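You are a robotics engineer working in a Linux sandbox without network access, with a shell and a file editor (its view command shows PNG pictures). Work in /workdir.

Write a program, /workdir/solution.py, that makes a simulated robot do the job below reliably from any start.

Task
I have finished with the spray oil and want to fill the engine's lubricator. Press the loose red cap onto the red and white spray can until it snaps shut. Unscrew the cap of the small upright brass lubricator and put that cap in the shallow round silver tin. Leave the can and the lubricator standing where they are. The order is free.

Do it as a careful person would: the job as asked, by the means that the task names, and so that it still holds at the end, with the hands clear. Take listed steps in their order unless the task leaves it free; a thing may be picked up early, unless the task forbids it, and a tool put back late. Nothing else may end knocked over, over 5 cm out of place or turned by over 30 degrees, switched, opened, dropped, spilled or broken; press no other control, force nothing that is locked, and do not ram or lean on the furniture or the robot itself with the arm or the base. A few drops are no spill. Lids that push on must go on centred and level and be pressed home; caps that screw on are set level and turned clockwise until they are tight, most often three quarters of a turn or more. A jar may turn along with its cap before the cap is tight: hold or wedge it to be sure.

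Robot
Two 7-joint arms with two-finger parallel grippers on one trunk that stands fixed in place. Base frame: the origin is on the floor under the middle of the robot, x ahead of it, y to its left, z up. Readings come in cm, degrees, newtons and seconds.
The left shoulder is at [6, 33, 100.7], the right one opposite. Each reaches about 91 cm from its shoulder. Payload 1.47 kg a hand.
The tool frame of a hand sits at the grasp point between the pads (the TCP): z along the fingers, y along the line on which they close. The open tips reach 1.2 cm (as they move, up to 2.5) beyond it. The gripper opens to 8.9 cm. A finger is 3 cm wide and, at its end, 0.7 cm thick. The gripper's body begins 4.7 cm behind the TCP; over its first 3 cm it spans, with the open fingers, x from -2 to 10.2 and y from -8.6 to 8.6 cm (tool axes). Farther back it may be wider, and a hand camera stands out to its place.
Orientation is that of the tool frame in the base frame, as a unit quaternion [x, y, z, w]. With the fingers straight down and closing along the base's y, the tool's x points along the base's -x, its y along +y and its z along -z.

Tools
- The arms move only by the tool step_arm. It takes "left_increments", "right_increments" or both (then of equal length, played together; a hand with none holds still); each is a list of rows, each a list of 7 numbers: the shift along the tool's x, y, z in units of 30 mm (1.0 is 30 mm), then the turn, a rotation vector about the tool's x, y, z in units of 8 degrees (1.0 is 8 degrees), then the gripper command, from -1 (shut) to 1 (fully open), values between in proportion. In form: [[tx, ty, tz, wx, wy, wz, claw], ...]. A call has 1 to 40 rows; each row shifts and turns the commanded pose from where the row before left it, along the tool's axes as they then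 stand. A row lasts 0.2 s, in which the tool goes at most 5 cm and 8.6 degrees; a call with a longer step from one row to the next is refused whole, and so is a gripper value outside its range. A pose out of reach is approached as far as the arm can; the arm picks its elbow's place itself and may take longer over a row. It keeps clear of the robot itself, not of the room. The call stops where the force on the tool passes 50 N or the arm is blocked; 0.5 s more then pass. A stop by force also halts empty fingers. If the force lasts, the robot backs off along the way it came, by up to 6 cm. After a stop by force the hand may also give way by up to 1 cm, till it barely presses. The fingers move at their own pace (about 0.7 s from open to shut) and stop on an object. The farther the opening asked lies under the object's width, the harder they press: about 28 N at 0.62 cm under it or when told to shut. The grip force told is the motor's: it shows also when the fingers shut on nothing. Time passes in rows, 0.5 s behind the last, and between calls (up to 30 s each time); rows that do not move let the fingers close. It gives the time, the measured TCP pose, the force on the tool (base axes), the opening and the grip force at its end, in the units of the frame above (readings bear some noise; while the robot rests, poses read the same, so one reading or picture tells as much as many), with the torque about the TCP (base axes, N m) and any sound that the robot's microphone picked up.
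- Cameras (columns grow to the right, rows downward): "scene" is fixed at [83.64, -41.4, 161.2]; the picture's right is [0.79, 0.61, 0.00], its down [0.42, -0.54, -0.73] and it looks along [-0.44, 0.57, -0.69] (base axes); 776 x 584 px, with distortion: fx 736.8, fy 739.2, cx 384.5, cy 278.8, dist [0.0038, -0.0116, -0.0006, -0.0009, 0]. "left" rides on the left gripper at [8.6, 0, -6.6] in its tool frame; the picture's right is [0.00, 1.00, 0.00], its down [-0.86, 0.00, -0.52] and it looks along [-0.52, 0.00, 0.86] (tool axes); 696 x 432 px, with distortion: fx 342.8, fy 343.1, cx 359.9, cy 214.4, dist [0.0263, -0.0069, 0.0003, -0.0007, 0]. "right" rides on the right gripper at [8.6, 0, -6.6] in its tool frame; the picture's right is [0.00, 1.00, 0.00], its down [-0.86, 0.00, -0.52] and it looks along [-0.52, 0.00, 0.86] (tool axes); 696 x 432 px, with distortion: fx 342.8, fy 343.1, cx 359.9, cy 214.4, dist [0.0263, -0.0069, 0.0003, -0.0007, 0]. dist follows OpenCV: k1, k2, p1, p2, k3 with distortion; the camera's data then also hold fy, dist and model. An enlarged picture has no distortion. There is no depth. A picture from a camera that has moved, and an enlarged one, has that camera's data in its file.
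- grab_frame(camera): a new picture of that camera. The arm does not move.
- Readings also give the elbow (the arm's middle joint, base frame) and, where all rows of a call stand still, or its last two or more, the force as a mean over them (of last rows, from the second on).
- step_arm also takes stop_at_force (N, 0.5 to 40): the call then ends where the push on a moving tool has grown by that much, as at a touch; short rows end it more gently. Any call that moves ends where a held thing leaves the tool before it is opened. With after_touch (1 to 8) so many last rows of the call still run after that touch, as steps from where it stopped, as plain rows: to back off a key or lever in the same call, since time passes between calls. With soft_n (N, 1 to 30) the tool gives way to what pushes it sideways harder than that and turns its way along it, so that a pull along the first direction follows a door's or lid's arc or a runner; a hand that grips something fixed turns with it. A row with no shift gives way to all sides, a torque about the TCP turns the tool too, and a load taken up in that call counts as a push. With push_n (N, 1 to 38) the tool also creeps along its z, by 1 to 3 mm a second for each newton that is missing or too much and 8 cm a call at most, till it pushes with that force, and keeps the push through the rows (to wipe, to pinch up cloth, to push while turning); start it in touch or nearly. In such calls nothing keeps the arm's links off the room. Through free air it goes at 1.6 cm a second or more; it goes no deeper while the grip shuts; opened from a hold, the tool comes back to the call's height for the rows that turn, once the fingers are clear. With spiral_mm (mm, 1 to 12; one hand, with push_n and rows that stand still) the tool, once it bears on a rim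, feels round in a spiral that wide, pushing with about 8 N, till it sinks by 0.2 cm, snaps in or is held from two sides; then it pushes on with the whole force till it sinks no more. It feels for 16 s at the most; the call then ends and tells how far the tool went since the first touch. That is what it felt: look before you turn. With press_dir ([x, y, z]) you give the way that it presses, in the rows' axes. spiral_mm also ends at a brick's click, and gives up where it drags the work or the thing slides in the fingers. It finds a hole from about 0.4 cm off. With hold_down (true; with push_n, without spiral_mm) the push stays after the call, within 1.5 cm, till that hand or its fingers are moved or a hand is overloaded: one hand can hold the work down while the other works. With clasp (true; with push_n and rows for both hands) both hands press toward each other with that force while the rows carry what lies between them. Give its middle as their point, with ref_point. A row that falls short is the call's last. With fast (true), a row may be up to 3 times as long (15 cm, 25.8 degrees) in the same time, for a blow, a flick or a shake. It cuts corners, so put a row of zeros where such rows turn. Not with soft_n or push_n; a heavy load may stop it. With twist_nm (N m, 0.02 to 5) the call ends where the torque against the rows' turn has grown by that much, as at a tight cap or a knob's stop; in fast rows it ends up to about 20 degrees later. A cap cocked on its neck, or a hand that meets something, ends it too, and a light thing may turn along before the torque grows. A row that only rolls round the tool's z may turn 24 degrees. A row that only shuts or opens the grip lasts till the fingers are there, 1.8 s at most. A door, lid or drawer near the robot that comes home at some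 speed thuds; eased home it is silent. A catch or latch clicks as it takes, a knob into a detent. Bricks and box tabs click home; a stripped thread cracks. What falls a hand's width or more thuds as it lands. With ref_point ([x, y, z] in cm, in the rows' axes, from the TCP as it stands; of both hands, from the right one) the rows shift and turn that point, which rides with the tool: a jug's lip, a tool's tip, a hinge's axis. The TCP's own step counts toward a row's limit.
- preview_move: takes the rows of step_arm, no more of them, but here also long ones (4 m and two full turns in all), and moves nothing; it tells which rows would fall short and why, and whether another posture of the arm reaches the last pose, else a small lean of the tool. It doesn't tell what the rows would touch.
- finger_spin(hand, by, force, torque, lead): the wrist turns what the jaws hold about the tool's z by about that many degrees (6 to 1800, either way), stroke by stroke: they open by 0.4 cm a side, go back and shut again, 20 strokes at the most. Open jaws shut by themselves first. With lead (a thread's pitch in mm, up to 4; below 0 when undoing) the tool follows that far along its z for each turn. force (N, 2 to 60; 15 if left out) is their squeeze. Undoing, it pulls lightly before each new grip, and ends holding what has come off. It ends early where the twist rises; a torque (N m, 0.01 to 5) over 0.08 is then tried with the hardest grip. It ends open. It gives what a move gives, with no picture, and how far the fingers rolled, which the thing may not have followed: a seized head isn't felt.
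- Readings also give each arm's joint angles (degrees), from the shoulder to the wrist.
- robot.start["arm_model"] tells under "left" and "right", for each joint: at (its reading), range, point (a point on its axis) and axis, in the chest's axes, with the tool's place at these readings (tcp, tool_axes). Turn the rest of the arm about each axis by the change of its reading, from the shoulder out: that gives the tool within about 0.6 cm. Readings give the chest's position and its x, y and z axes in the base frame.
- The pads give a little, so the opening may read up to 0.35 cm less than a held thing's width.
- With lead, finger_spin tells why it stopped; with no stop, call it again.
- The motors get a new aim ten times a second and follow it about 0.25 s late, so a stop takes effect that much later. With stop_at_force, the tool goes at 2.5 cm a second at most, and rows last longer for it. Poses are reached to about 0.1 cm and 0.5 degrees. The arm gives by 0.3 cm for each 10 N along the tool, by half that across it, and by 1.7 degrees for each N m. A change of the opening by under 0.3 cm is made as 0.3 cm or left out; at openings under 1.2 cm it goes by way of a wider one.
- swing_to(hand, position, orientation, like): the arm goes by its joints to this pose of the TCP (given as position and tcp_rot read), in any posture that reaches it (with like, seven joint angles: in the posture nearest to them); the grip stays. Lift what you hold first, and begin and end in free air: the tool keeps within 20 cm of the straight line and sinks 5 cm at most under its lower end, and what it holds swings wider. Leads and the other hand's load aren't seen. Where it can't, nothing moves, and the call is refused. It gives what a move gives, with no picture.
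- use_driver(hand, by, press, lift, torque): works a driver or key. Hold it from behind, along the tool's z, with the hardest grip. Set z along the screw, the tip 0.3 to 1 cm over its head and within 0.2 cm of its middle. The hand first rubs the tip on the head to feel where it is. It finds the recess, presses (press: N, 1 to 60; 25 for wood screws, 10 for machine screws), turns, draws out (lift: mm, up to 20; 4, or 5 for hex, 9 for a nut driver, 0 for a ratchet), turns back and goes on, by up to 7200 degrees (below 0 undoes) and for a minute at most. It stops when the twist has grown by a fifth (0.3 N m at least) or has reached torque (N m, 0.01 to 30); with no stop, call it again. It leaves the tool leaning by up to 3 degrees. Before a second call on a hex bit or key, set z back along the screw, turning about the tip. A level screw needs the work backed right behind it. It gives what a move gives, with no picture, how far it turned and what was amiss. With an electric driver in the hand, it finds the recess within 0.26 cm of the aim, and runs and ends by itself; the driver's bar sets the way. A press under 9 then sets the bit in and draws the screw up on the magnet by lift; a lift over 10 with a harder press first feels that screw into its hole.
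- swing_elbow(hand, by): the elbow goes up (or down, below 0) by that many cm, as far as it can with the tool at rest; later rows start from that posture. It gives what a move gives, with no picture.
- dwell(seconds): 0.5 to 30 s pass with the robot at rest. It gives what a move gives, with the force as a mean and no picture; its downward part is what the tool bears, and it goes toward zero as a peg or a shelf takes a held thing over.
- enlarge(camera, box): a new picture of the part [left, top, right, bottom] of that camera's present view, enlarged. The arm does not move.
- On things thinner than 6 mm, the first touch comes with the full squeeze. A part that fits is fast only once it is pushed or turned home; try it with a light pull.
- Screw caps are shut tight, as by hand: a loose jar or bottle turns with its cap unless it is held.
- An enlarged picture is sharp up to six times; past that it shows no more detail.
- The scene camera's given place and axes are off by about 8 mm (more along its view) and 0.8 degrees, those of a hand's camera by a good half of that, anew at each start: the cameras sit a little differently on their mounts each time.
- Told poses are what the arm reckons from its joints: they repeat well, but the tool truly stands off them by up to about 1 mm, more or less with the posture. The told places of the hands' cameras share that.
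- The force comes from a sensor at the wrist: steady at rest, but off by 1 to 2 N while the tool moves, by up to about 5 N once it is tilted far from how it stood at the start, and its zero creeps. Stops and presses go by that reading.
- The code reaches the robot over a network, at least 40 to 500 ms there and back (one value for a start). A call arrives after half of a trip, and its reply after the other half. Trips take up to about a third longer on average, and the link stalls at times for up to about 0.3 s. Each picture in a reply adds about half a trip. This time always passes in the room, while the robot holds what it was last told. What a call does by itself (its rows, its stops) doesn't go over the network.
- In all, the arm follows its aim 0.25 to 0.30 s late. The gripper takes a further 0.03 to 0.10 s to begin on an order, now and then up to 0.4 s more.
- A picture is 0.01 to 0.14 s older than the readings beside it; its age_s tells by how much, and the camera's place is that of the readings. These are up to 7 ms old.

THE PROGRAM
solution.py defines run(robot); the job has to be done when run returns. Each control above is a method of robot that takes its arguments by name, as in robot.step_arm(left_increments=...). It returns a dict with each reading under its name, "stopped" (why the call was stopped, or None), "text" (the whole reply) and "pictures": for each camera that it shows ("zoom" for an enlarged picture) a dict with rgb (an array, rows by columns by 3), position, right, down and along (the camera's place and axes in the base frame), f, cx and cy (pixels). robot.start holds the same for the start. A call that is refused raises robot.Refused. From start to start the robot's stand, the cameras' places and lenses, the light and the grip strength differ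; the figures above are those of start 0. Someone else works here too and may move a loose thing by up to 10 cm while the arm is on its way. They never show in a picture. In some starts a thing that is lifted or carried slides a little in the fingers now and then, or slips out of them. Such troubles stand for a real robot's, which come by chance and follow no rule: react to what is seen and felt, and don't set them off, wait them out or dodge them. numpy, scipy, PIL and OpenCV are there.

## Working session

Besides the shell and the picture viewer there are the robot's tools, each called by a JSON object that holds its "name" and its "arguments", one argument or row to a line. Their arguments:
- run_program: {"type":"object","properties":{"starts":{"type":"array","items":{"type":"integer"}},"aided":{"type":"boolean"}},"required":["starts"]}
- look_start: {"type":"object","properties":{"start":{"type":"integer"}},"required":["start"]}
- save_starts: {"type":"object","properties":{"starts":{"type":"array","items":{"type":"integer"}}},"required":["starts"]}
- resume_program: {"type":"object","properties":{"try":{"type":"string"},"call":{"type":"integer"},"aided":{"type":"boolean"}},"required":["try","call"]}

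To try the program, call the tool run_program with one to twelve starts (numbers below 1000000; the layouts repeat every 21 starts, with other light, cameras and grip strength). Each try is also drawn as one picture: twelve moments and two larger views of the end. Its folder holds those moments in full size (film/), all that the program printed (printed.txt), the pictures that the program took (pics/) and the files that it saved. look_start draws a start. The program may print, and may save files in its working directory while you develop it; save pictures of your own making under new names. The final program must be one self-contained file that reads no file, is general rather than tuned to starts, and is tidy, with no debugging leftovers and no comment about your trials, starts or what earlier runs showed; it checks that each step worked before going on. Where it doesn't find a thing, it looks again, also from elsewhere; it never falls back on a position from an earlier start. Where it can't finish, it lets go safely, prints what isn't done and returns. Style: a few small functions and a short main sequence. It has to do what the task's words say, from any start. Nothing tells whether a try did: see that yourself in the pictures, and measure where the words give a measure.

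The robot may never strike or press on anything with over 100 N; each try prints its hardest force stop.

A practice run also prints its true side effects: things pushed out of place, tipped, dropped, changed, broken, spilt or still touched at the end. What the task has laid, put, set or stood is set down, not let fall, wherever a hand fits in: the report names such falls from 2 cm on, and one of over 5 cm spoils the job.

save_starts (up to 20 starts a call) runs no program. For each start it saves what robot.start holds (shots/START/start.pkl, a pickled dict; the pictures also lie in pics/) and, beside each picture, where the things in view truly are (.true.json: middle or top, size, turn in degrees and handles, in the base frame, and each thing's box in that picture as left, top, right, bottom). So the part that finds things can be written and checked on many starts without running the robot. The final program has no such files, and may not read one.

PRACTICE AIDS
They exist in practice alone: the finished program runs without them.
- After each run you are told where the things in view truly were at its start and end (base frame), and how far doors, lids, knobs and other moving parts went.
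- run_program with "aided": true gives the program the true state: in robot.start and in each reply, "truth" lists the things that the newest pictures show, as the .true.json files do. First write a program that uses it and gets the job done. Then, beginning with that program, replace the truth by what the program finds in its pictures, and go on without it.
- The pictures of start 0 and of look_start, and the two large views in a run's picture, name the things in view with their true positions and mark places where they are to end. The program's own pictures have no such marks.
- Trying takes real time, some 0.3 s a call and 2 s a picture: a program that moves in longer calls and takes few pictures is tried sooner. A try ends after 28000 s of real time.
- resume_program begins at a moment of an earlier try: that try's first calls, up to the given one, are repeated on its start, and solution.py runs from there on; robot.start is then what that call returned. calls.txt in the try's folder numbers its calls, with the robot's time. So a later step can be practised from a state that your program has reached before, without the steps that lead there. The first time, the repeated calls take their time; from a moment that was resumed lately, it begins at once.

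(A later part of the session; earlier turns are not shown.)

View /workdir/m_scene_a.png

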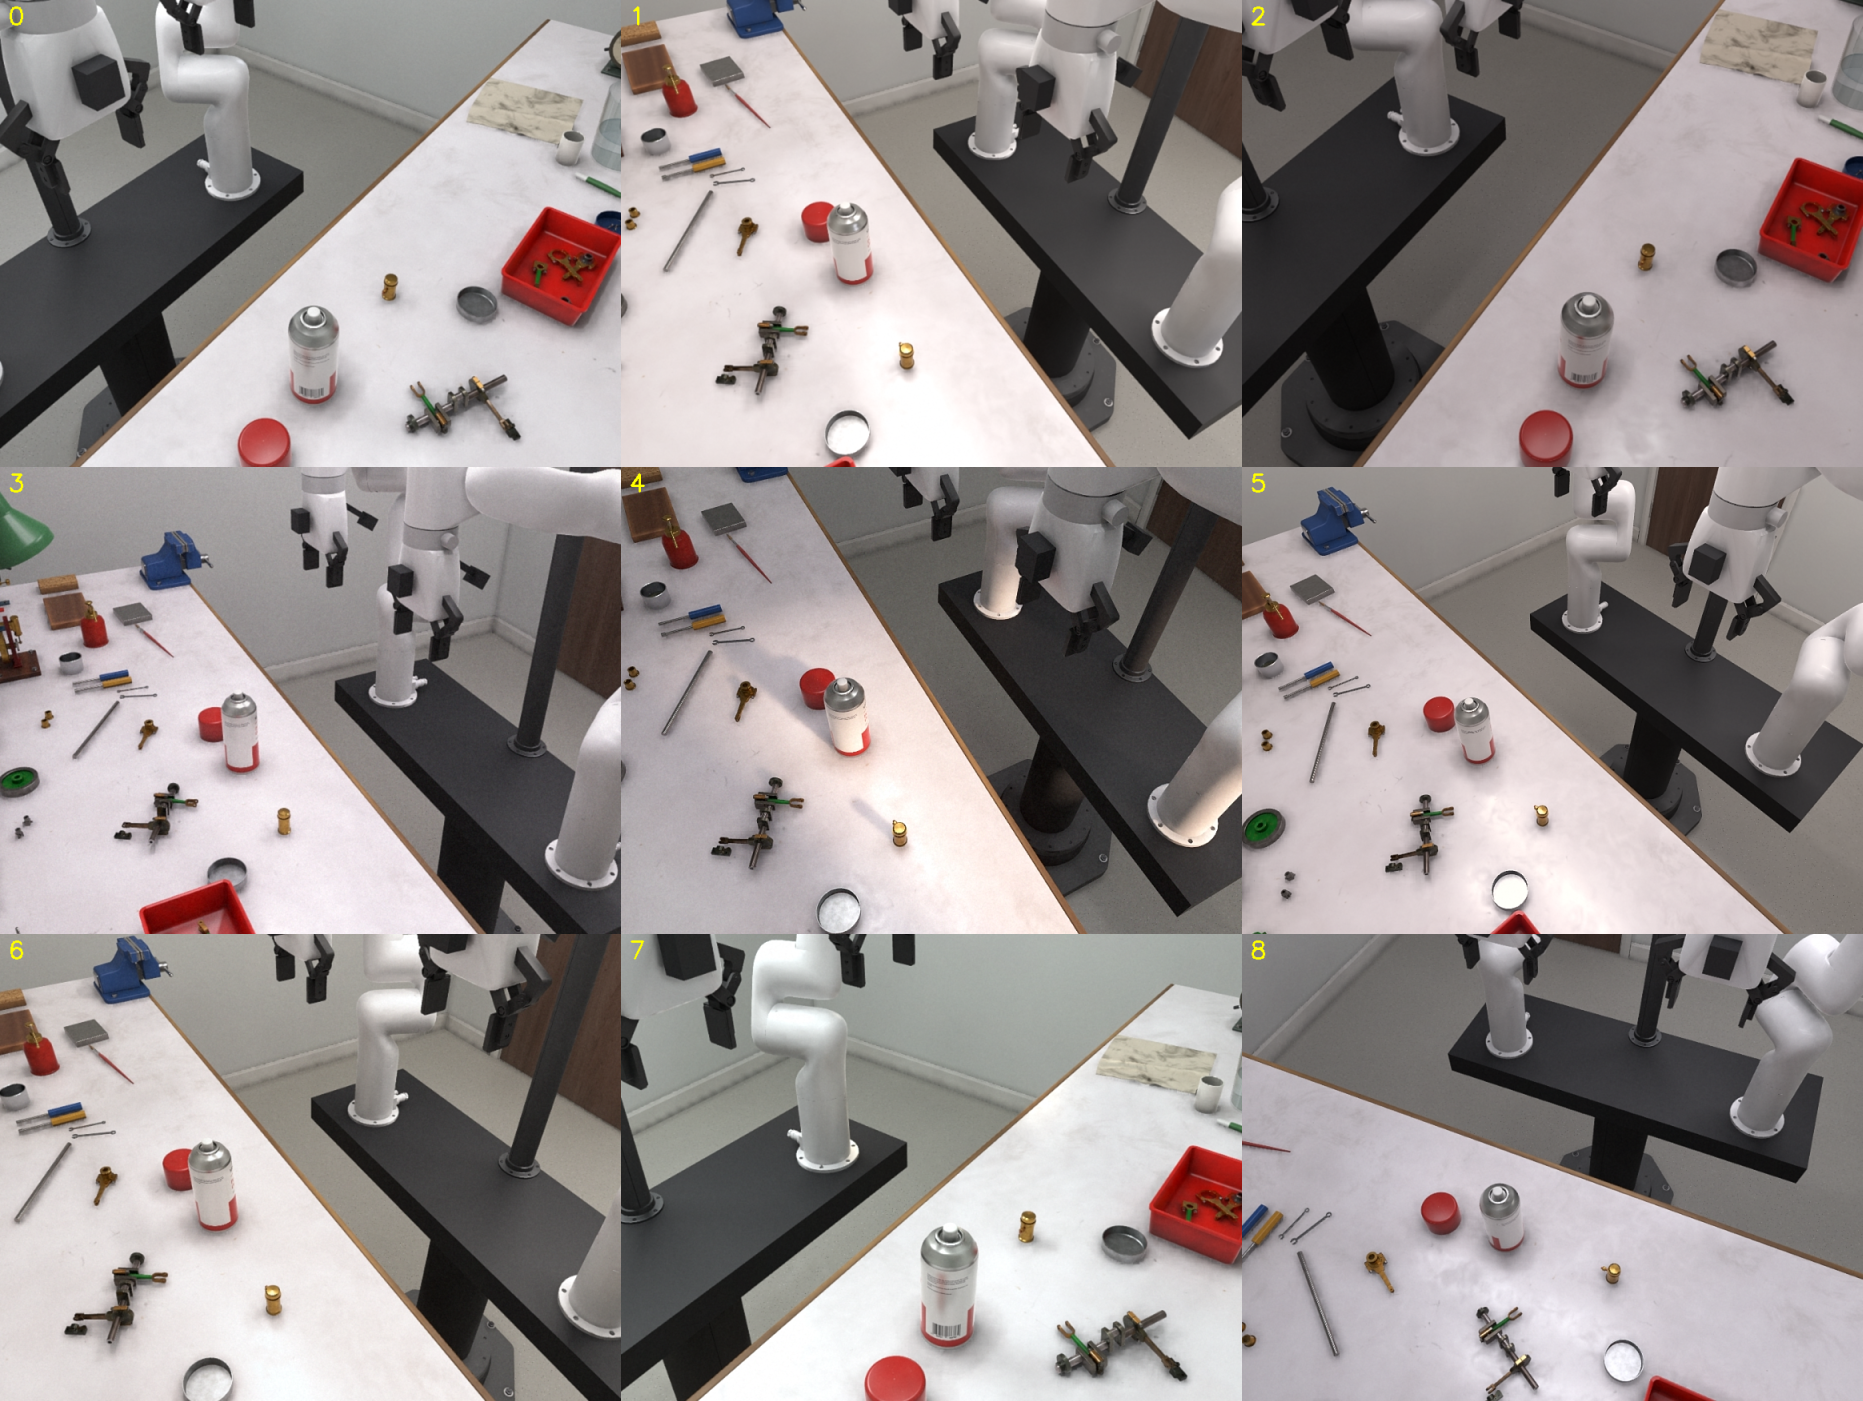

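View /workdir/m_left_a.png

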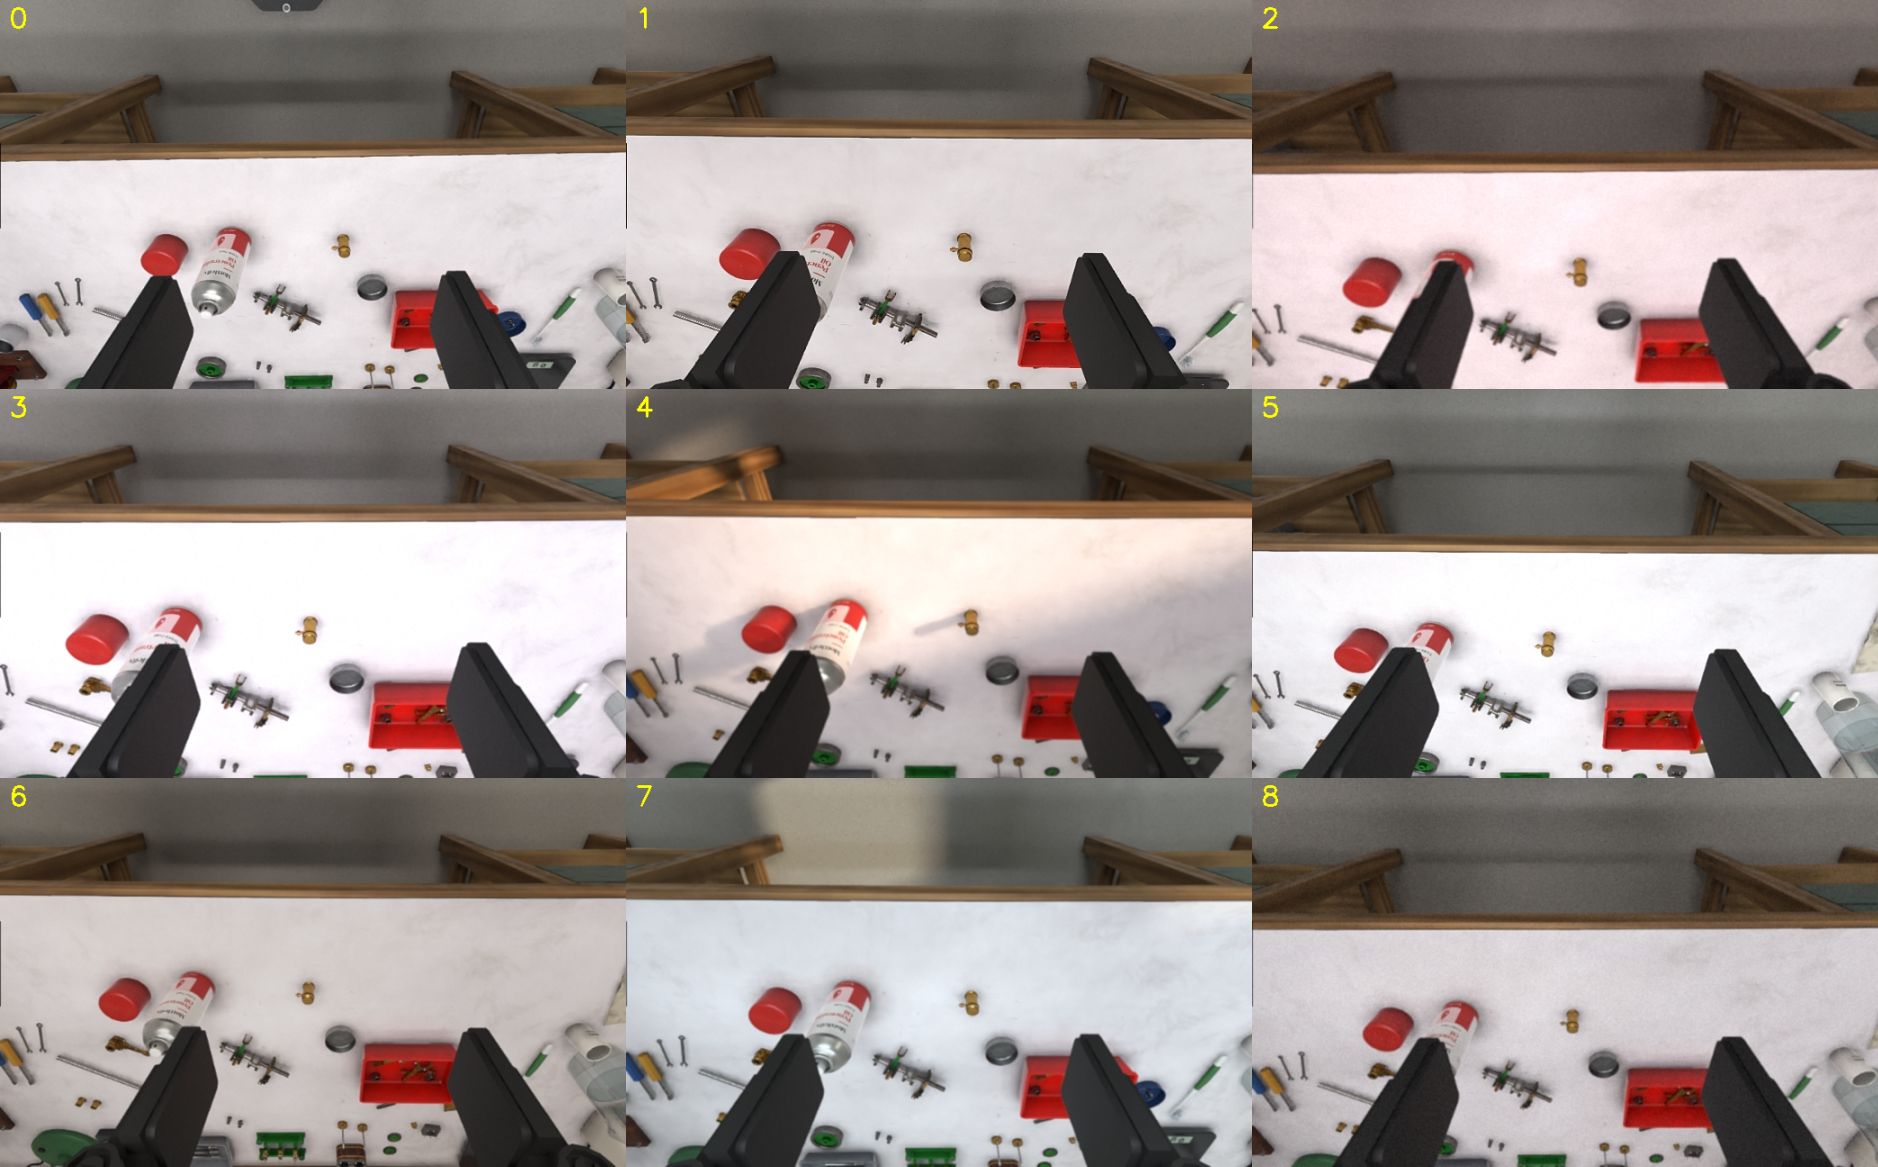

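```bash
cd /workdir; mkdir -p dev; cat > dev/base.py <<'E'
import numpy as np, cv2, pickle
from scipy.spatial.transform import Rotation as Rot
np.set_printoptions(precision=2,suppress=True,linewidth=200)
class Bot:
    def __init__(s,robot):
        s.r=robot; s.last=robot.start; s.claw={h:(-1 if robot.start[h+'_finger_force']>5 else robot.start[h+'_finger_gap']/8.87*2-1) for h in('left','right')}; s.n=0
        for h in s.claw: s.claw[h]=float(np.clip(s.claw[h],-1,1))
    def pose(s,h): return np.array(s.last[h+'_position'],float),Rot.from_quat(s.last[h+'_tcp_rot']).as_matrix()
    def rows(s,h,p,R=None,step=3.5,turn=7.5,claw=None):
        p0,R0=s.pose(h); R=R0 if R is None else R; p=np.array(p,float)
        w=Rot.from_matrix(R0.T@R).as_rotvec()
        n=int(max(1,np.ceil(np.linalg.norm(p-p0)/step),np.ceil(np.degrees(np.linalg.norm(w))/turn)))
        out=[]
        for i in range(n):
            Ri=R0@Rot.from_rotvec(w*i/n).as_matrix()
            out.append([*map(float,Ri.T@(p-p0)/n/3),*map(float,np.degrees(w)/n/8),s.claw[h] if claw is None else claw])
        return out
    def step(s,h,rows,**k):
        s.last=s.r.step_arm(**{h+'_increments':rows},**k); s.claw[h]=rows[-1][6]; return s.last
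    def move(s,h,p,R=None,step=3.5,turn=7.5,claw=None,**k):
        rows=s.rows(h,p,R,step,turn,claw)
        for i in range(0,len(rows),40):
            s.step(h,rows[i:i+40],**k)
            if s.last['stopped']: break
        s.show(h,'move',p,R); return s.last
    def show(s,h,tag,p=None,R=None):
        q,Q=s.pose(h); L=s.last
        e='' if p is None else f'err {q-p}'
        if R is not None: e+=' rot %.1f'%np.degrees(Rot.from_matrix(Q.T@R).magnitude())
        print(f"{L['time_s']:.1f} {tag} {h} {q} {e} F {L[h+'_force']} M {L[h+'_moment']} gap {L[h+'_finger_gap']} {L[h+'_finger_force']} J {L[h+'_joint angles']} stop {L['stopped']}")
    def grip(s,h,gap):
        s.step(h,[[0,0,0,0,0,0,float(np.clip(gap/8.87*2-1,-1,1))]]); s.show(h,'grip')
    def swing(s,h,p,R,**k):
        s.last=s.r.swing_to(hand=h,position=list(map(float,p)),orientation=list(map(float,Rot.from_matrix(R).as_quat())),**k); s.show(h,'swing',p,R)
    def pic(s,c,name=None):
        r=s.r.grab_frame(camera=c); s.last=r; p=r['pictures'][c]; s.save(p,name or c); return p
    def zoom(s,c,box,name=None):
        r=s.r.enlarge(camera=c,box=[int(b) for b in box]); p=r['pictures']['zoom']; s.save(p,name or c+'z'); return p
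    def save(s,p,name):
        s.n+=1; cv2.imwrite(f'v{s.n:02d}_{name}.png',p['rgb'][...,::-1]); pickle.dump((dict(p),{k:v for k,v in s.last.items() if k!='pictures'}),open(f'v{s.n:02d}_{name}.pkl','wb'))
def tool(yaw,elev=90):
    """fingers point along heading yaw, elev degrees below the horizontal; camera on top/behind"""
    a,e=np.radians([yaw,elev]); hd=np.array([np.cos(a),np.sin(a),0]); up=np.array([0,0,1.])
    z=hd*np.cos(e)-up*np.sin(e); x=hd*np.sin(e)+up*np.cos(e)
    return np.column_stack([x,np.cross(z,x),z])
def proj(p,X):
    d=np.asarray(X,float)-p['position']; z=d@p['along']
    return np.stack([p['cx']+p['f']*(d@p['right'])/z,p['cy']+p.get('fy',p['f'])*(d@p['down'])/z],-1)
def around(p,X,r):
    u=proj(p,X); k=r*p['f']/((np.array(X)-p['position'])@p['along']); H,W=p['rgb'].shape[:2]
    return [max(0,u[0]-k*1.3),max(0,u[1]-k),min(W,u[0]+k*1.3),min(H,u[1]+k)]
E
cat > dev/e1.py <<'E'
def run(robot):
    b=Bot(robot)
    sc=robot.start['pictures']['scene']
    z=b.zoom('scene',around(sc,[57.5,15,90],4),'lub'); print({k:(v if k!='rgb' else v.shape) for k,v in z.items()})
    b.zoom('scene',around(sc,[57.5,-5,100],7),'can')
    r=b.move('left',[50,15,110],tool(180)); print(r['text'],list(r['pictures']))
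    p=b.pic('left')
    b.move('left',[57.5,15,99],tool(180))
    p=b.pic('left'); b.zoom('left',around(p,[57.5,15,90.5],4))
    b.move('left',[57.5,15,115],tool(180))
    b.move('left',[45,25,120],tool(180))
    b.move('right',[55,-5,112],tool(180))
    p=b.pic('right'); b.zoom('right',around(p,[57.5,-5,102],5))
    b.move('right',[50,-17,112],tool(180))
    b.move('right',[57,-17,100],tool(180))
    p=b.pic('right'); b.zoom('right',around(p,[59,-17,90],5))
    b.move('right',[50,-17,120],tool(180))
    for e in (30,15,0):
      for yaw in (0,-30,-45,-60,-90):
        R=tool(yaw,e); P=np.array([57.5,15,89.8])-R[:,2]*1.7
        r=robot.preview_move(left_increments=b.rows('left',P,R,100,60))
        print(e,yaw,r['text'][:600])
E
cat > mk.sh <<'E'
#!/bin/bash
cat dev/base.py dev/$1.py > solution.py
E
chmod +x mk.sh; ./mk.sh e1
```

```text
(no output)
```

{"name": "run_program", "arguments": {
  "starts": [0]
}}

```text
start 0: the program crashed; ended at 3 s after 4 calls; force stops 0; side effects: none; picture: runs/003_start0/film.png
truly, at the start (base frame, cm): penetrating oil can middle [57.5, -5.0, 96.1], turned -90.0 degrees; brass lubricator middle [57.5, 14.4, 89.7], turned -90.0 degrees; lid middle [59.0, -17.0, 90.3], turned -90.0 degrees; lubricator cap middle [57.5, 15.0, 91.8], turned -90.0 degrees
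truly, at the end (base frame, cm): penetrating oil can middle [57.5, -5.0, 96.1], turned -90.0 degrees; brass lubricator middle [57.5, 14.4, 89.7], turned -90.0 degrees; lubricator cap middle [57.5, 15.0, 91.8], turned -90.0 degrees; nut tin middle [69.5, 21.0, 88.8], turned -90.0 degrees; connecting rod middle [71.5, 1.5, 89.0], turned -119.0 degrees; strap cap middle [76.0, 7.0, 89.7], turned -119.0 degrees; crankshaft middle [75.0, 3.5, 89.9], turned -119.0 degrees; big end nut middle [73.5, 0.3, 90.0], turned -119.0 degrees; big end cap middle [74.4, -0.1, 89.3], turned -119.0 degrees; eccentric rod middle [78.9, 5.4, 89.7], turned -119.0 degrees; second connecting rod middle [75.3, 31.1, 89.0], turned -76.0 degrees; second big end cap middle [74.5, 34.3, 88.8], turned -76.0 degrees; lid middle [59.0, -17.0, 90.3], turned -90.0 degrees; red parts tray middle [77.0, 35.0, 90.5], turned -90.0 degrees; bare eccentric middle [80.5, 29.0, 89.0], turned -40.0 degrees; odd bearing cap middle [82.0, 4.9, 88.5], turned -122.0 degrees
{'position': array([ 83.64, -41.4 , 161.2 ]), 'right': array([0.79, 0.61, 0.  ]), 'down': array([ 0.42, -0.54, -0.73]), 'along': array([-0.44,  0.57, -0.69]), 'f': 6740.9, 'cx': -609.8, 'cy': -440.1, 'age_s': 0.113, 'rgb': (584, 776, 3)}
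2.5 move left [ 50.06  15.06 110.01] err [0.06 0.06 0.01] rot 0.2 F [0.0, 0.0, 0.3] M [0.0, -0.02, 0.01] gap 8.87 0.0 J [46.0, -0.1, -23.8, 95.2, 0.0, 85.0, -157.7] stop None
time_s: 2.5
left_position: [50.06, 15.06, 110.01]
left_tcp_rot: [-0.001, 1.0, 0.0, -0.001]
left_force: [0.0, 0.0, 0.3]
left_moment: [0.0, -0.02, 0.01]
left_finger_gap: 8.87
left_finger_force: 0.0
left_joint angles: [46.0, -0.1, -23.8, 95.2, 0.0, 85.0, -157.7]
left_elbow: [10.78, 31.11, 130.0]
right_position: [36.21, -14.66, 123.51]
right_tcp_rot: [-0.002, 1.0, 0.001, -0.001]
right_force: [-0.1, 0.2, -0.4]
right_moment: [-0.04, -0.01, 0.0]
right_finger_gap: 8.87
right_finger_force: 0.2
right_joint angles: [67.7, -17.4, -26.6, 87.1, -8.0, 108.5, -140.6]
right_elbow: [6.5, -37.89, 130.07]
left joints allow a turn about the tool's z of: [10.0, -330.0]
chest position: [0.0, -0.0, 100.7]
chest axes: [[1.0, 0.0, 0.0], [0.0, 1.0, 0.0], [0.0, 0.0, 1.0]] []
Traceback (most recent call last):
  File "solution.py", line 59, in run
    b.move('left',[57.5,15,99],tool(180))
    ~~~~~~^^^^^^^^^^^^^^^^^^^^^^^^^^^^^^^
  File "solution.py", line 21, in move
    rows=s.rows(h,p,R,step,turn,claw)
  File "solution.py", line 10, in rows
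    p0,R0=s.pose(h); R=R0 if R is None else R; p=np.array(p,float)
          ~~~~~~^^^
  File "solution.py", line 8, in pose
    def pose(s,h): return np.array(s.last[h+'_position'],float),Rot.from_quat(s.last[h+'_tcp_rot']).as_matrix()
                                   ~~~~~~^^^^^^^^^^^^^^^
KeyError: 'left_position'
```

```bash
cd /workdir; sed -i 's/r=s.r.grab_frame(camera=c); s.last=r; p=/r=s.r.grab_frame(camera=c); p=/' dev/base.py; ./mk.sh e1; cat runs/003_start0/printed.txt | head -3; ls runs/003_start0 runs/003_start0/*/; cat runs/003_start0/calls.txt
```

```text
{'position': array([ 83.64, -41.4 , 161.2 ]), 'right': array([0.79, 0.61, 0.  ]), 'down': array([ 0.42, -0.54, -0.73]), 'along': array([-0.44,  0.57, -0.69]), 'f': 6740.9, 'cx': -609.8, 'cy': -440.1, 'age_s': 0.113, 'rgb': (584, 776, 3)}
2.5 move left [ 50.06  15.06 110.01] err [0.06 0.06 0.01] rot 0.2 F [0.0, 0.0, 0.3] M [0.0, -0.02, 0.01] gap 8.87 0.0 J [46.0, -0.1, -23.8, 95.2, 0.0, 85.0, -157.7] stop None
time_s: 2.5
runs/003_start0:
calls.txt
film
film.png
pics
printed.txt
solution.py
v01_lub.pkl
v01_lub.png
v02_can.pkl
v02_can.png
v03_left.pkl
v03_left.png

runs/003_start0/film/:
00_0s.png
01_0s.png
02_0s.png
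03_0s.png
04_0s.png
05_0s.png
06_3s.png
07_3s.png
08_3s.png
09_3s.png
10_3s.png
11_3s.png

runs/003_start0/pics/:
000_left.json
000_left.png
000_right.json
000_right.png
000_scene.json
000_scene.png
001_zoom.json
001_zoom.png
002_zoom.json
002_zoom.png
004_left.json
004_left.png
1 0.1 s enlarge
2 0.2 s enlarge
3 2.5 s step_arm
4 2.6 s grab_frame
```

{"name": "run_program", "arguments": {
  "starts": [0]
}}

```text
start 0: the program ran to its end; ended at 17 s after 32 calls; force stops 0; side effects: none; picture: runs/004_start0/film.png
truly, at the start (base frame, cm): penetrating oil can middle [57.5, -5.0, 96.1], turned -90.0 degrees; brass lubricator middle [57.5, 14.4, 89.7], turned -90.0 degrees; lid middle [59.0, -17.0, 90.3], turned -90.0 degrees; lubricator cap middle [57.5, 15.0, 91.8], turned -90.0 degrees
truly, at the end (base frame, cm): penetrating oil can middle [57.5, -5.0, 96.1], turned -90.0 degrees; brass lubricator middle [57.5, 14.4, 89.7], turned -90.0 degrees; lid middle [59.0, -17.0, 90.3], turned -90.0 degrees; lubricator cap middle [57.5, 15.0, 91.8], turned -90.0 degrees; brass pump eccentric middle [71.0, -23.6, 89.0], turned 60.0 degrees; pump strap cap middle [71.0, -23.5, 88.4], turned -124.0 degrees; pump eccentric rod middle [72.6, -20.7, 88.4], turned -120.0 degrees; nut tin middle [69.5, 21.0, 88.8], turned -90.0 degrees; big end nut middle [73.5, 0.3, 90.0], turned -119.0 degrees; connecting rod middle [71.5, 1.5, 89.0], turned -119.0 degrees; big end cap middle [74.4, -0.1, 89.3], turned -119.0 degrees; 5 BA spanner middle [70.0, -38.0, 88.1], turned -20.0 degrees; second connecting rod middle [75.3, 31.1, 89.0], turned -76.0 degrees; crankshaft middle [75.0, 3.5, 89.9], turned -119.0 degrees; second big end cap middle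 [74.5, 34.3, 88.8], turned -76.0 degrees
0.2, -0.2]
right_moment: [-0.03, -0.02, 0.0]
right_finger_gap: 8.87
right_finger_force: 0.2
right_joint angles: [67.7, -17.4, -26.6, 87.1, -8.0, 108.5, -140.6]
right_elbow: [6.5, -37.89, 130.07]
left joints allow a turn about the tool's z of: [10.0, -330.0]
chest position: [0.0, -0.0, 100.7]
chest axes: [[1.0, 0.0, 0.0], [0.0, 1.0, 0.0], [0.0, 0.0, 1.0]] []
4.2 move left [57.48 15.   99.07] err [-0.02  0.    0.07] rot 0.2 F [0.0, 0.0, 0.4] M [-0.01, 0.0, 0.0] gap 8.87 0.1 J [40.5, 14.9, -24.3, 95.7, 6.5, 70.8, -165.1] stop None
6.1 move left [ 57.45  14.97 114.99] err [-0.05 -0.03 -0.01] rot 0.1 F [-0.1, 0.0, -0.3] M [0.0, -0.01, 0.0] gap 8.87 0.1 J [38.3, 19.8, -26.9, 63.0, 8.9, 99.0, -165.8] stop None
8.5 move left [ 45.09  24.98 120.01] err [ 0.09 -0.02  0.01] rot 0.4 F [-0.1, -0.1, -0.1] M [0.02, -0.02, 0.01] gap 8.87 0.0 J [41.2, -11.1, -24.8, 88.7, -4.7, 101.2, -164.4] stop None
10.6 move right [ 55.06  -4.99 112.02] err [0.06 0.01 0.02] rot 0.3 F [-0.7, -0.2, 0.0] M [0.02, -0.11, 0.01] gap 8.87 0.5 J [52.8, 23.9, -34.3, 63.9, 13.4, 95.9, -157.9] stop None
12.4 move right [ 49.91 -17.04 112.04] err [-0.09 -0.04  0.04] rot 0.5 F [-0.1, -0.2, -0.2] M [0.02, -0.01, 0.0] gap 8.87 0.1 J [56.0, -1.6, -35.1, 93.3, -1.2, 87.9, -158.8] stop None
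13.9 move right [ 56.99 -16.99  99.92] err [-0.01  0.01 -0.08] rot 0.4 F [-0.2, 0.4, 0.2] M [-0.05, -0.04, 0.0] gap 8.87 0.0 J [53.4, 14.5, -40.7, 97.4, 10.2, 71.7, -169.9] stop None
16.2 move right [ 49.97 -16.86 120.08] err [-0.03  0.14  0.08] rot 0.3 F [0.1, 0.3, -0.4] M [-0.05, 0.0, 0.0] gap 8.87 0.0 J [53.7, 6.0, -37.2, 71.9, 3.7, 103.5, -162.4] stop None
30 0 left hand would fall short: row 2, 3 (row 2: joint 7 at its end (1 is at the shoulder); short by 9.0 cm and 50.0 degrees; another posture of the arm reaches the last pose)
30 -30 every row is in reach
30 -45 every row is in reach
30 -60 every row is in reach
30 -90 every row is in reach
15 0 left hand would fall short: row 2, 3 (row 2: joint 7 at its end (1 is at the shoulder); short by 7.9 cm and 44.0 degrees; another posture of the arm reaches the last pose)
15 -30 every row is in reach
15 -45 every row is in reach
15 -60 every row is in reach
15 -90 every row is in reach
0 0 left hand would fall short: row 2, 3 (row 2: joint 7 at its end (1 is at the shoulder); short by 6.2 cm and 34.0 degrees; another posture of the arm reaches the last pose)
0 -30 every row is in reach
0 -45 every row is in reach
0 -60 every row is in reach
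0 -90 every row is in reach
```

```bash
cd /workdir; cat > mm.py <<'E'
import sys,cv2,numpy as np
out,cols,scale=sys.argv[1],int(sys.argv[2]),float(sys.argv[3]); ims=[]
for f in sys.argv[4:]:
    im=cv2.resize(cv2.imread(f),None,fx=scale,fy=scale,interpolation=cv2.INTER_AREA if scale<1 else cv2.INTER_CUBIC)
    cv2.putText(im,'/'.join(f.split('/')[-2:])[:-4],(5,15),0,0.5,(0,160,255),1,cv2.LINE_AA); ims.append(im)
h=max(i.shape[0] for i in ims);w=max(i.shape[1] for i in ims)
M=np.zeros((-(-len(ims)//cols)*h,cols*w,3),np.uint8)
for k,i in enumerate(ims): M[k//cols*h:k//cols*h+i.shape[0],k%cols*w:k%cols*w+i.shape[1]]=i
cv2.imwrite(out,M)
E
python3 mm.py m.png 3 0.8 runs/004_start0/v*.png
```

```text
(no output)
```

View /workdir/m.png

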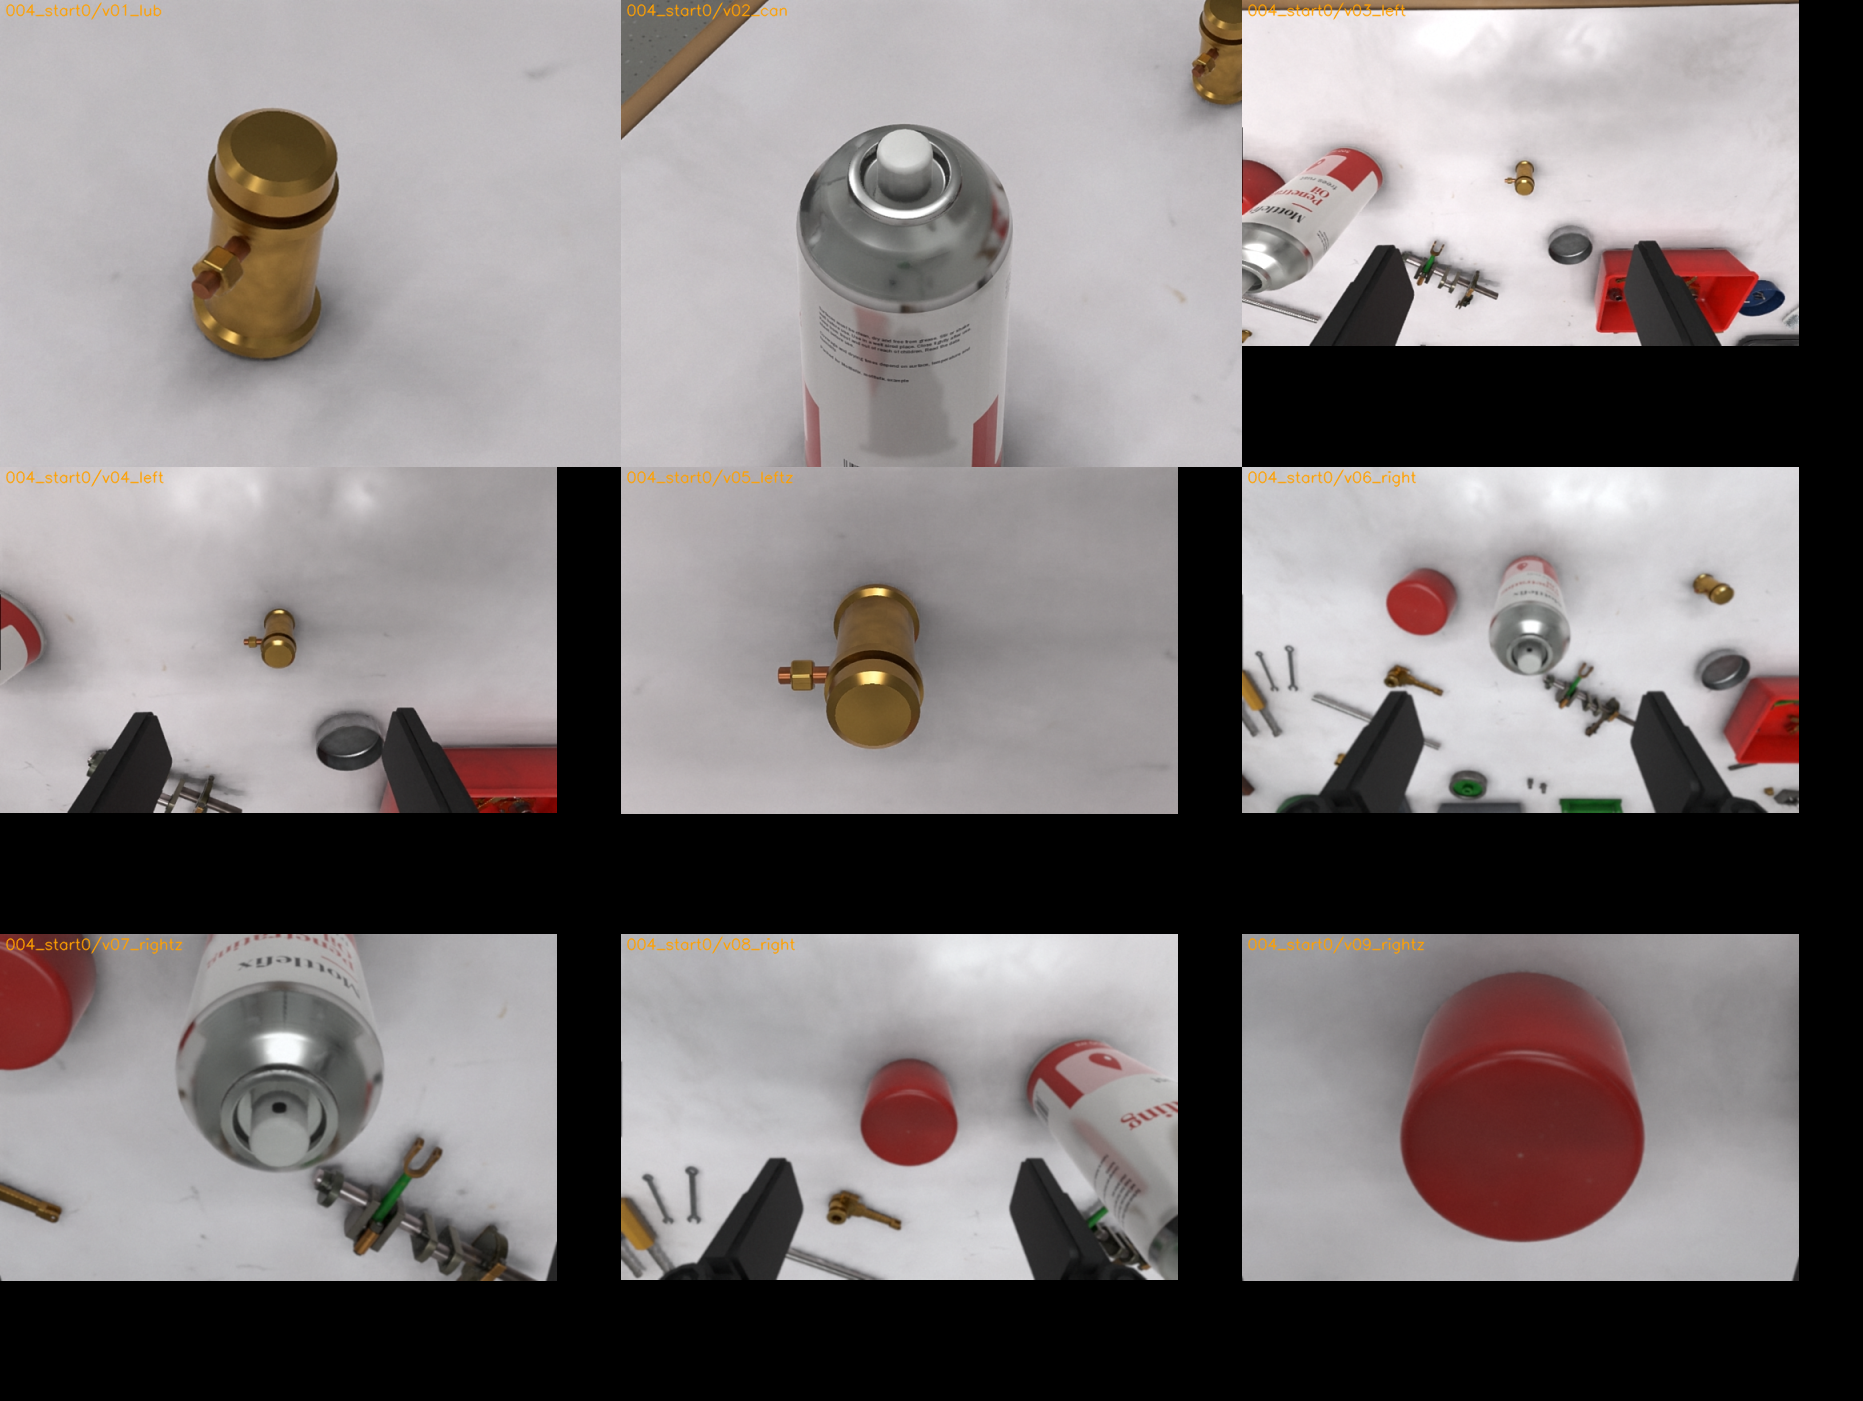

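View /workdir/runs/004_start0/film.png

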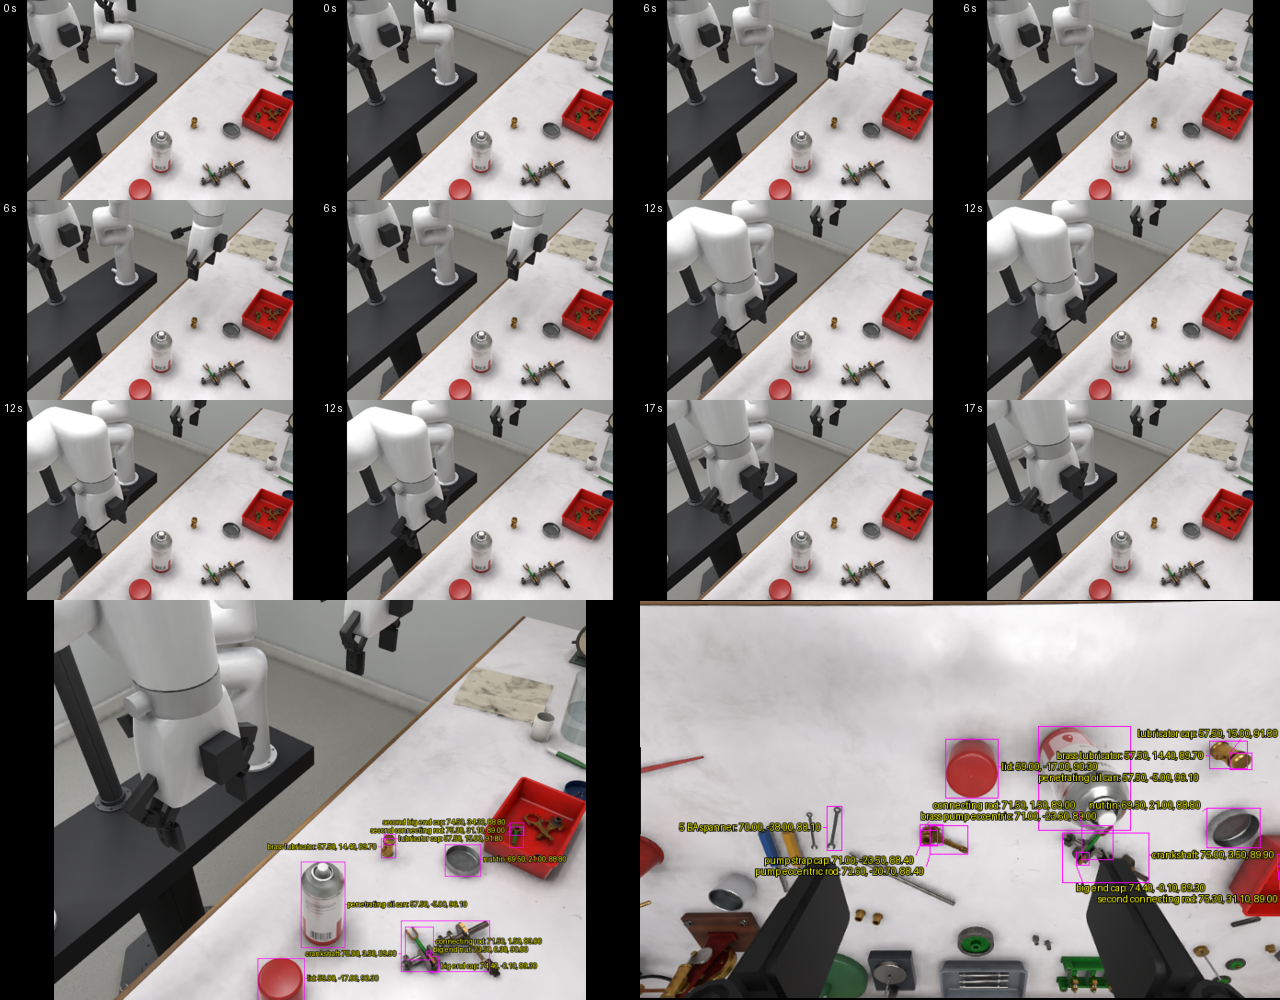

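```bash
cd /workdir; cat > dev/e2.py <<'E'
def run(robot):
    b=Bot(robot)
    sc=robot.start['pictures']['scene']
    b.move('right',[30,-35,125])
    P=np.array([48,14,104.])
    v=P-sc['position']; v/=np.linalg.norm(v)
    # y axis along the view
    z=-sc['right']-0.0*sc['down']; z=np.array([0.3,-0.8,-0.6]); z-=v*(z@v); z/=np.linalg.norm(z)
    print(z)
    for name,R in (('side',np.column_stack([np.cross(v,z),v,z])),('back',np.column_stack([v,np.cross(z,v),z]))):
        try: b.swing('left',P,R)
        except robot.Refused as e:
            print(e); R=R@np.diag([-1,-1,1.]); b.swing('left',P,R)
        for gap in (8.87,4,2,0):
            b.grip('left',gap)
            if gap in (8.87,2): b.zoom('scene',around(sc,P-R[:,2]*9,15),name)
            b.zoom('scene',around(sc,P-R[:,2]*1,5.5),name)
E
./mk.sh e2
```

```text
(no output)
```

{"name": "run_program", "arguments": {
  "starts": [0]
}}

```text
start 0: the program ran to its end; ended at 21 s after 23 calls; force stops 0; side effects: none; picture: runs/005_start0/film.png
truly, at the start (base frame, cm): penetrating oil can middle [57.5, -5.0, 96.1], turned -90.0 degrees; brass lubricator middle [57.5, 14.4, 89.7], turned -90.0 degrees; lid middle [59.0, -17.0, 90.3], turned -90.0 degrees; lubricator cap middle [57.5, 15.0, 91.8], turned -90.0 degrees
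truly, at the end (base frame, cm): penetrating oil can middle [57.5, -5.0, 96.1], turned -90.0 degrees; brass lubricator middle [57.5, 14.4, 89.7], turned -90.0 degrees; lubricator cap middle [57.5, 15.0, 91.8], turned -90.0 degrees; nut tin middle [69.5, 21.0, 88.8], turned -90.0 degrees; connecting rod middle [71.5, 1.5, 89.0], turned -119.0 degrees; strap cap middle [76.0, 7.0, 89.7], turned -119.0 degrees; big end nut middle [73.5, 0.3, 90.0], turned -119.0 degrees; crankshaft middle [75.0, 3.5, 89.9], turned -119.0 degrees; big end cap middle [74.4, -0.1, 89.3], turned -119.0 degrees; eccentric rod middle [78.9, 5.4, 89.7], turned -119.0 degrees; lid middle [59.0, -17.0, 90.3], turned -90.0 degrees; second connecting rod middle [75.3, 31.1, 89.0], turned -76.0 degrees; second big end cap middle [74.5, 34.3, 88.8], turned -76.0 degrees; odd bearing cap middle [82.0, 4.9, 88.5], turned -122.0 degrees; red parts tray middle [77.0, 35.0, 90.5], turned -90.0 degrees; bare eccentric middle [80.5, 29.0, 89.0], turned -40.0 degrees
2.0 move right [ 30.01 -35.01 124.95] err [ 0.01 -0.01 -0.05] F [-0.3, 0.5, -0.4] M [-0.06, -0.03, 0.0] gap 8.87 0.1 J [59.8, -42.7, -26.5, 96.0, -20.6, 121.7, -151.8] stop None
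[ 0.2  -0.64 -0.74]
4.2 swing left [ 47.98  14.08 104.02] err [-0.02  0.08  0.02] rot 0.3 F [0.2, 0.0, -0.2] M [-0.03, 0.02, -0.02] gap 8.87 0.0 J [59.0, -25.8, -42.7, 135.8, 26.1, 42.2, -151.7] stop None
5.1 grip left [ 47.98  14.05 104.03]  F [0.3, 0.0, -0.2] M [-0.02, 0.03, -0.02] gap 8.87 0.0 J [59.0, -25.8, -42.6, 135.9, 26.0, 42.1, -151.6] stop None
6.6 grip left [ 47.98  14.05 104.03]  F [0.3, 0.1, -0.3] M [-0.04, 0.02, -0.03] gap 4.01 0.1 J [59.0, -25.8, -42.6, 135.9, 26.0, 42.1, -151.6] stop None
7.9 grip left [ 47.98  14.05 104.03]  F [0.4, -0.1, -0.2] M [-0.02, 0.03, -0.03] gap 2.01 0.1 J [59.0, -25.8, -42.6, 135.9, 26.0, 42.1, -151.6] stop None
9.6 grip left [ 47.98  14.05 104.03]  F [0.2, 0.0, -0.1] M [-0.02, 0.02, -0.01] gap 0.0 21.6 J [59.0, -25.8, -42.6, 135.9, 26.0, 42.1, -151.6] stop None
15.4 swing left [ 47.98  14.03 104.03] err [-0.02  0.03  0.03] rot 0.2 F [0.3, 0.3, -0.3] M [-0.06, 0.02, -0.03] gap 0.0 21.6 J [-4.6, -18.2, 13.1, 133.1, 52.0, 56.1, 100.5] stop None
16.9 grip left [ 47.97  14.03 104.04]  F [0.4, 0.2, -0.3] M [-0.04, 0.04, -0.03] gap 8.87 0.0 J [-4.6, -18.2, 13.1, 133.1, 52.0, 56.1, 100.4] stop None
18.3 grip left [ 47.97  14.03 104.04]  F [0.3, 0.2, -0.2] M [-0.05, 0.02, -0.03] gap 4.05 0.0 J [-4.6, -18.2, 13.1, 133.1, 52.0, 56.1, 100.4] stop None
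19.7 grip left [ 47.97  14.03 104.04]  F [0.3, 0.4, -0.3] M [-0.06, 0.03, -0.03] gap 1.97 0.0 J [-4.6, -18.2, 13.1, 133.1, 52.0, 56.1, 100.4] stop None
21.0 grip left [ 47.97  14.03 104.04]  F [0.3, 0.3, -0.2] M [-0.06, 0.02, -0.03] gap 0.0 23.1 J [-4.6, -18.2, 13.1, 133.1, 52.0, 56.1, 100.4] stop None
```

```bash
cd /workdir; cat > dev/grid.py <<'E'
import sys,glob; sys.path.insert(0,'dev')
from base import *
for f in sorted(glob.glob('runs/005_start0/v*.pkl')):
    p,L=pickle.load(open(f,'rb')); im=p['rgb'][...,::-1].copy(); im=(255*(im/255.)**0.6).astype(np.uint8)
    P=np.array(L['left_position']); R=Rot.from_quat(L['left_tcp_rot']).as_matrix(); a=0 if 'side' in f else 1
    big=p['f']<3000; st=2 if big else 1
    for i in range(-12,13,st):
        for k in range(-24,5,st):
            u=proj(p,P+R[:,a]*i+R[:,2]*k); cv2.circle(im,tuple(int(x) for x in u),2,(0,0,255) if i==0 or k==0 else (255,120,0),-1)
            if i==0 or k==0: cv2.putText(im,str(i+k),(int(u[0])+3,int(u[1])),0,0.4,(0,200,0),1)
    cv2.imwrite('g_'+f.split('/')[-1][:-4]+'.png',im)
E
python3 dev/grid.py; ls g_*; python3 mm.py m.png 2 1 g_v04* g_v05* g_v10* g_v11* g_v02* g_v07*
```

```text
g_v01_side.png
g_v02_side.png
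g_v03_side.png
g_v04_side.png
g_v05_side.png
g_v06_side.png
g_v07_back.png
g_v08_back.png
g_v09_back.png
g_v10_back.png
g_v11_back.png
g_v12_back.png
```

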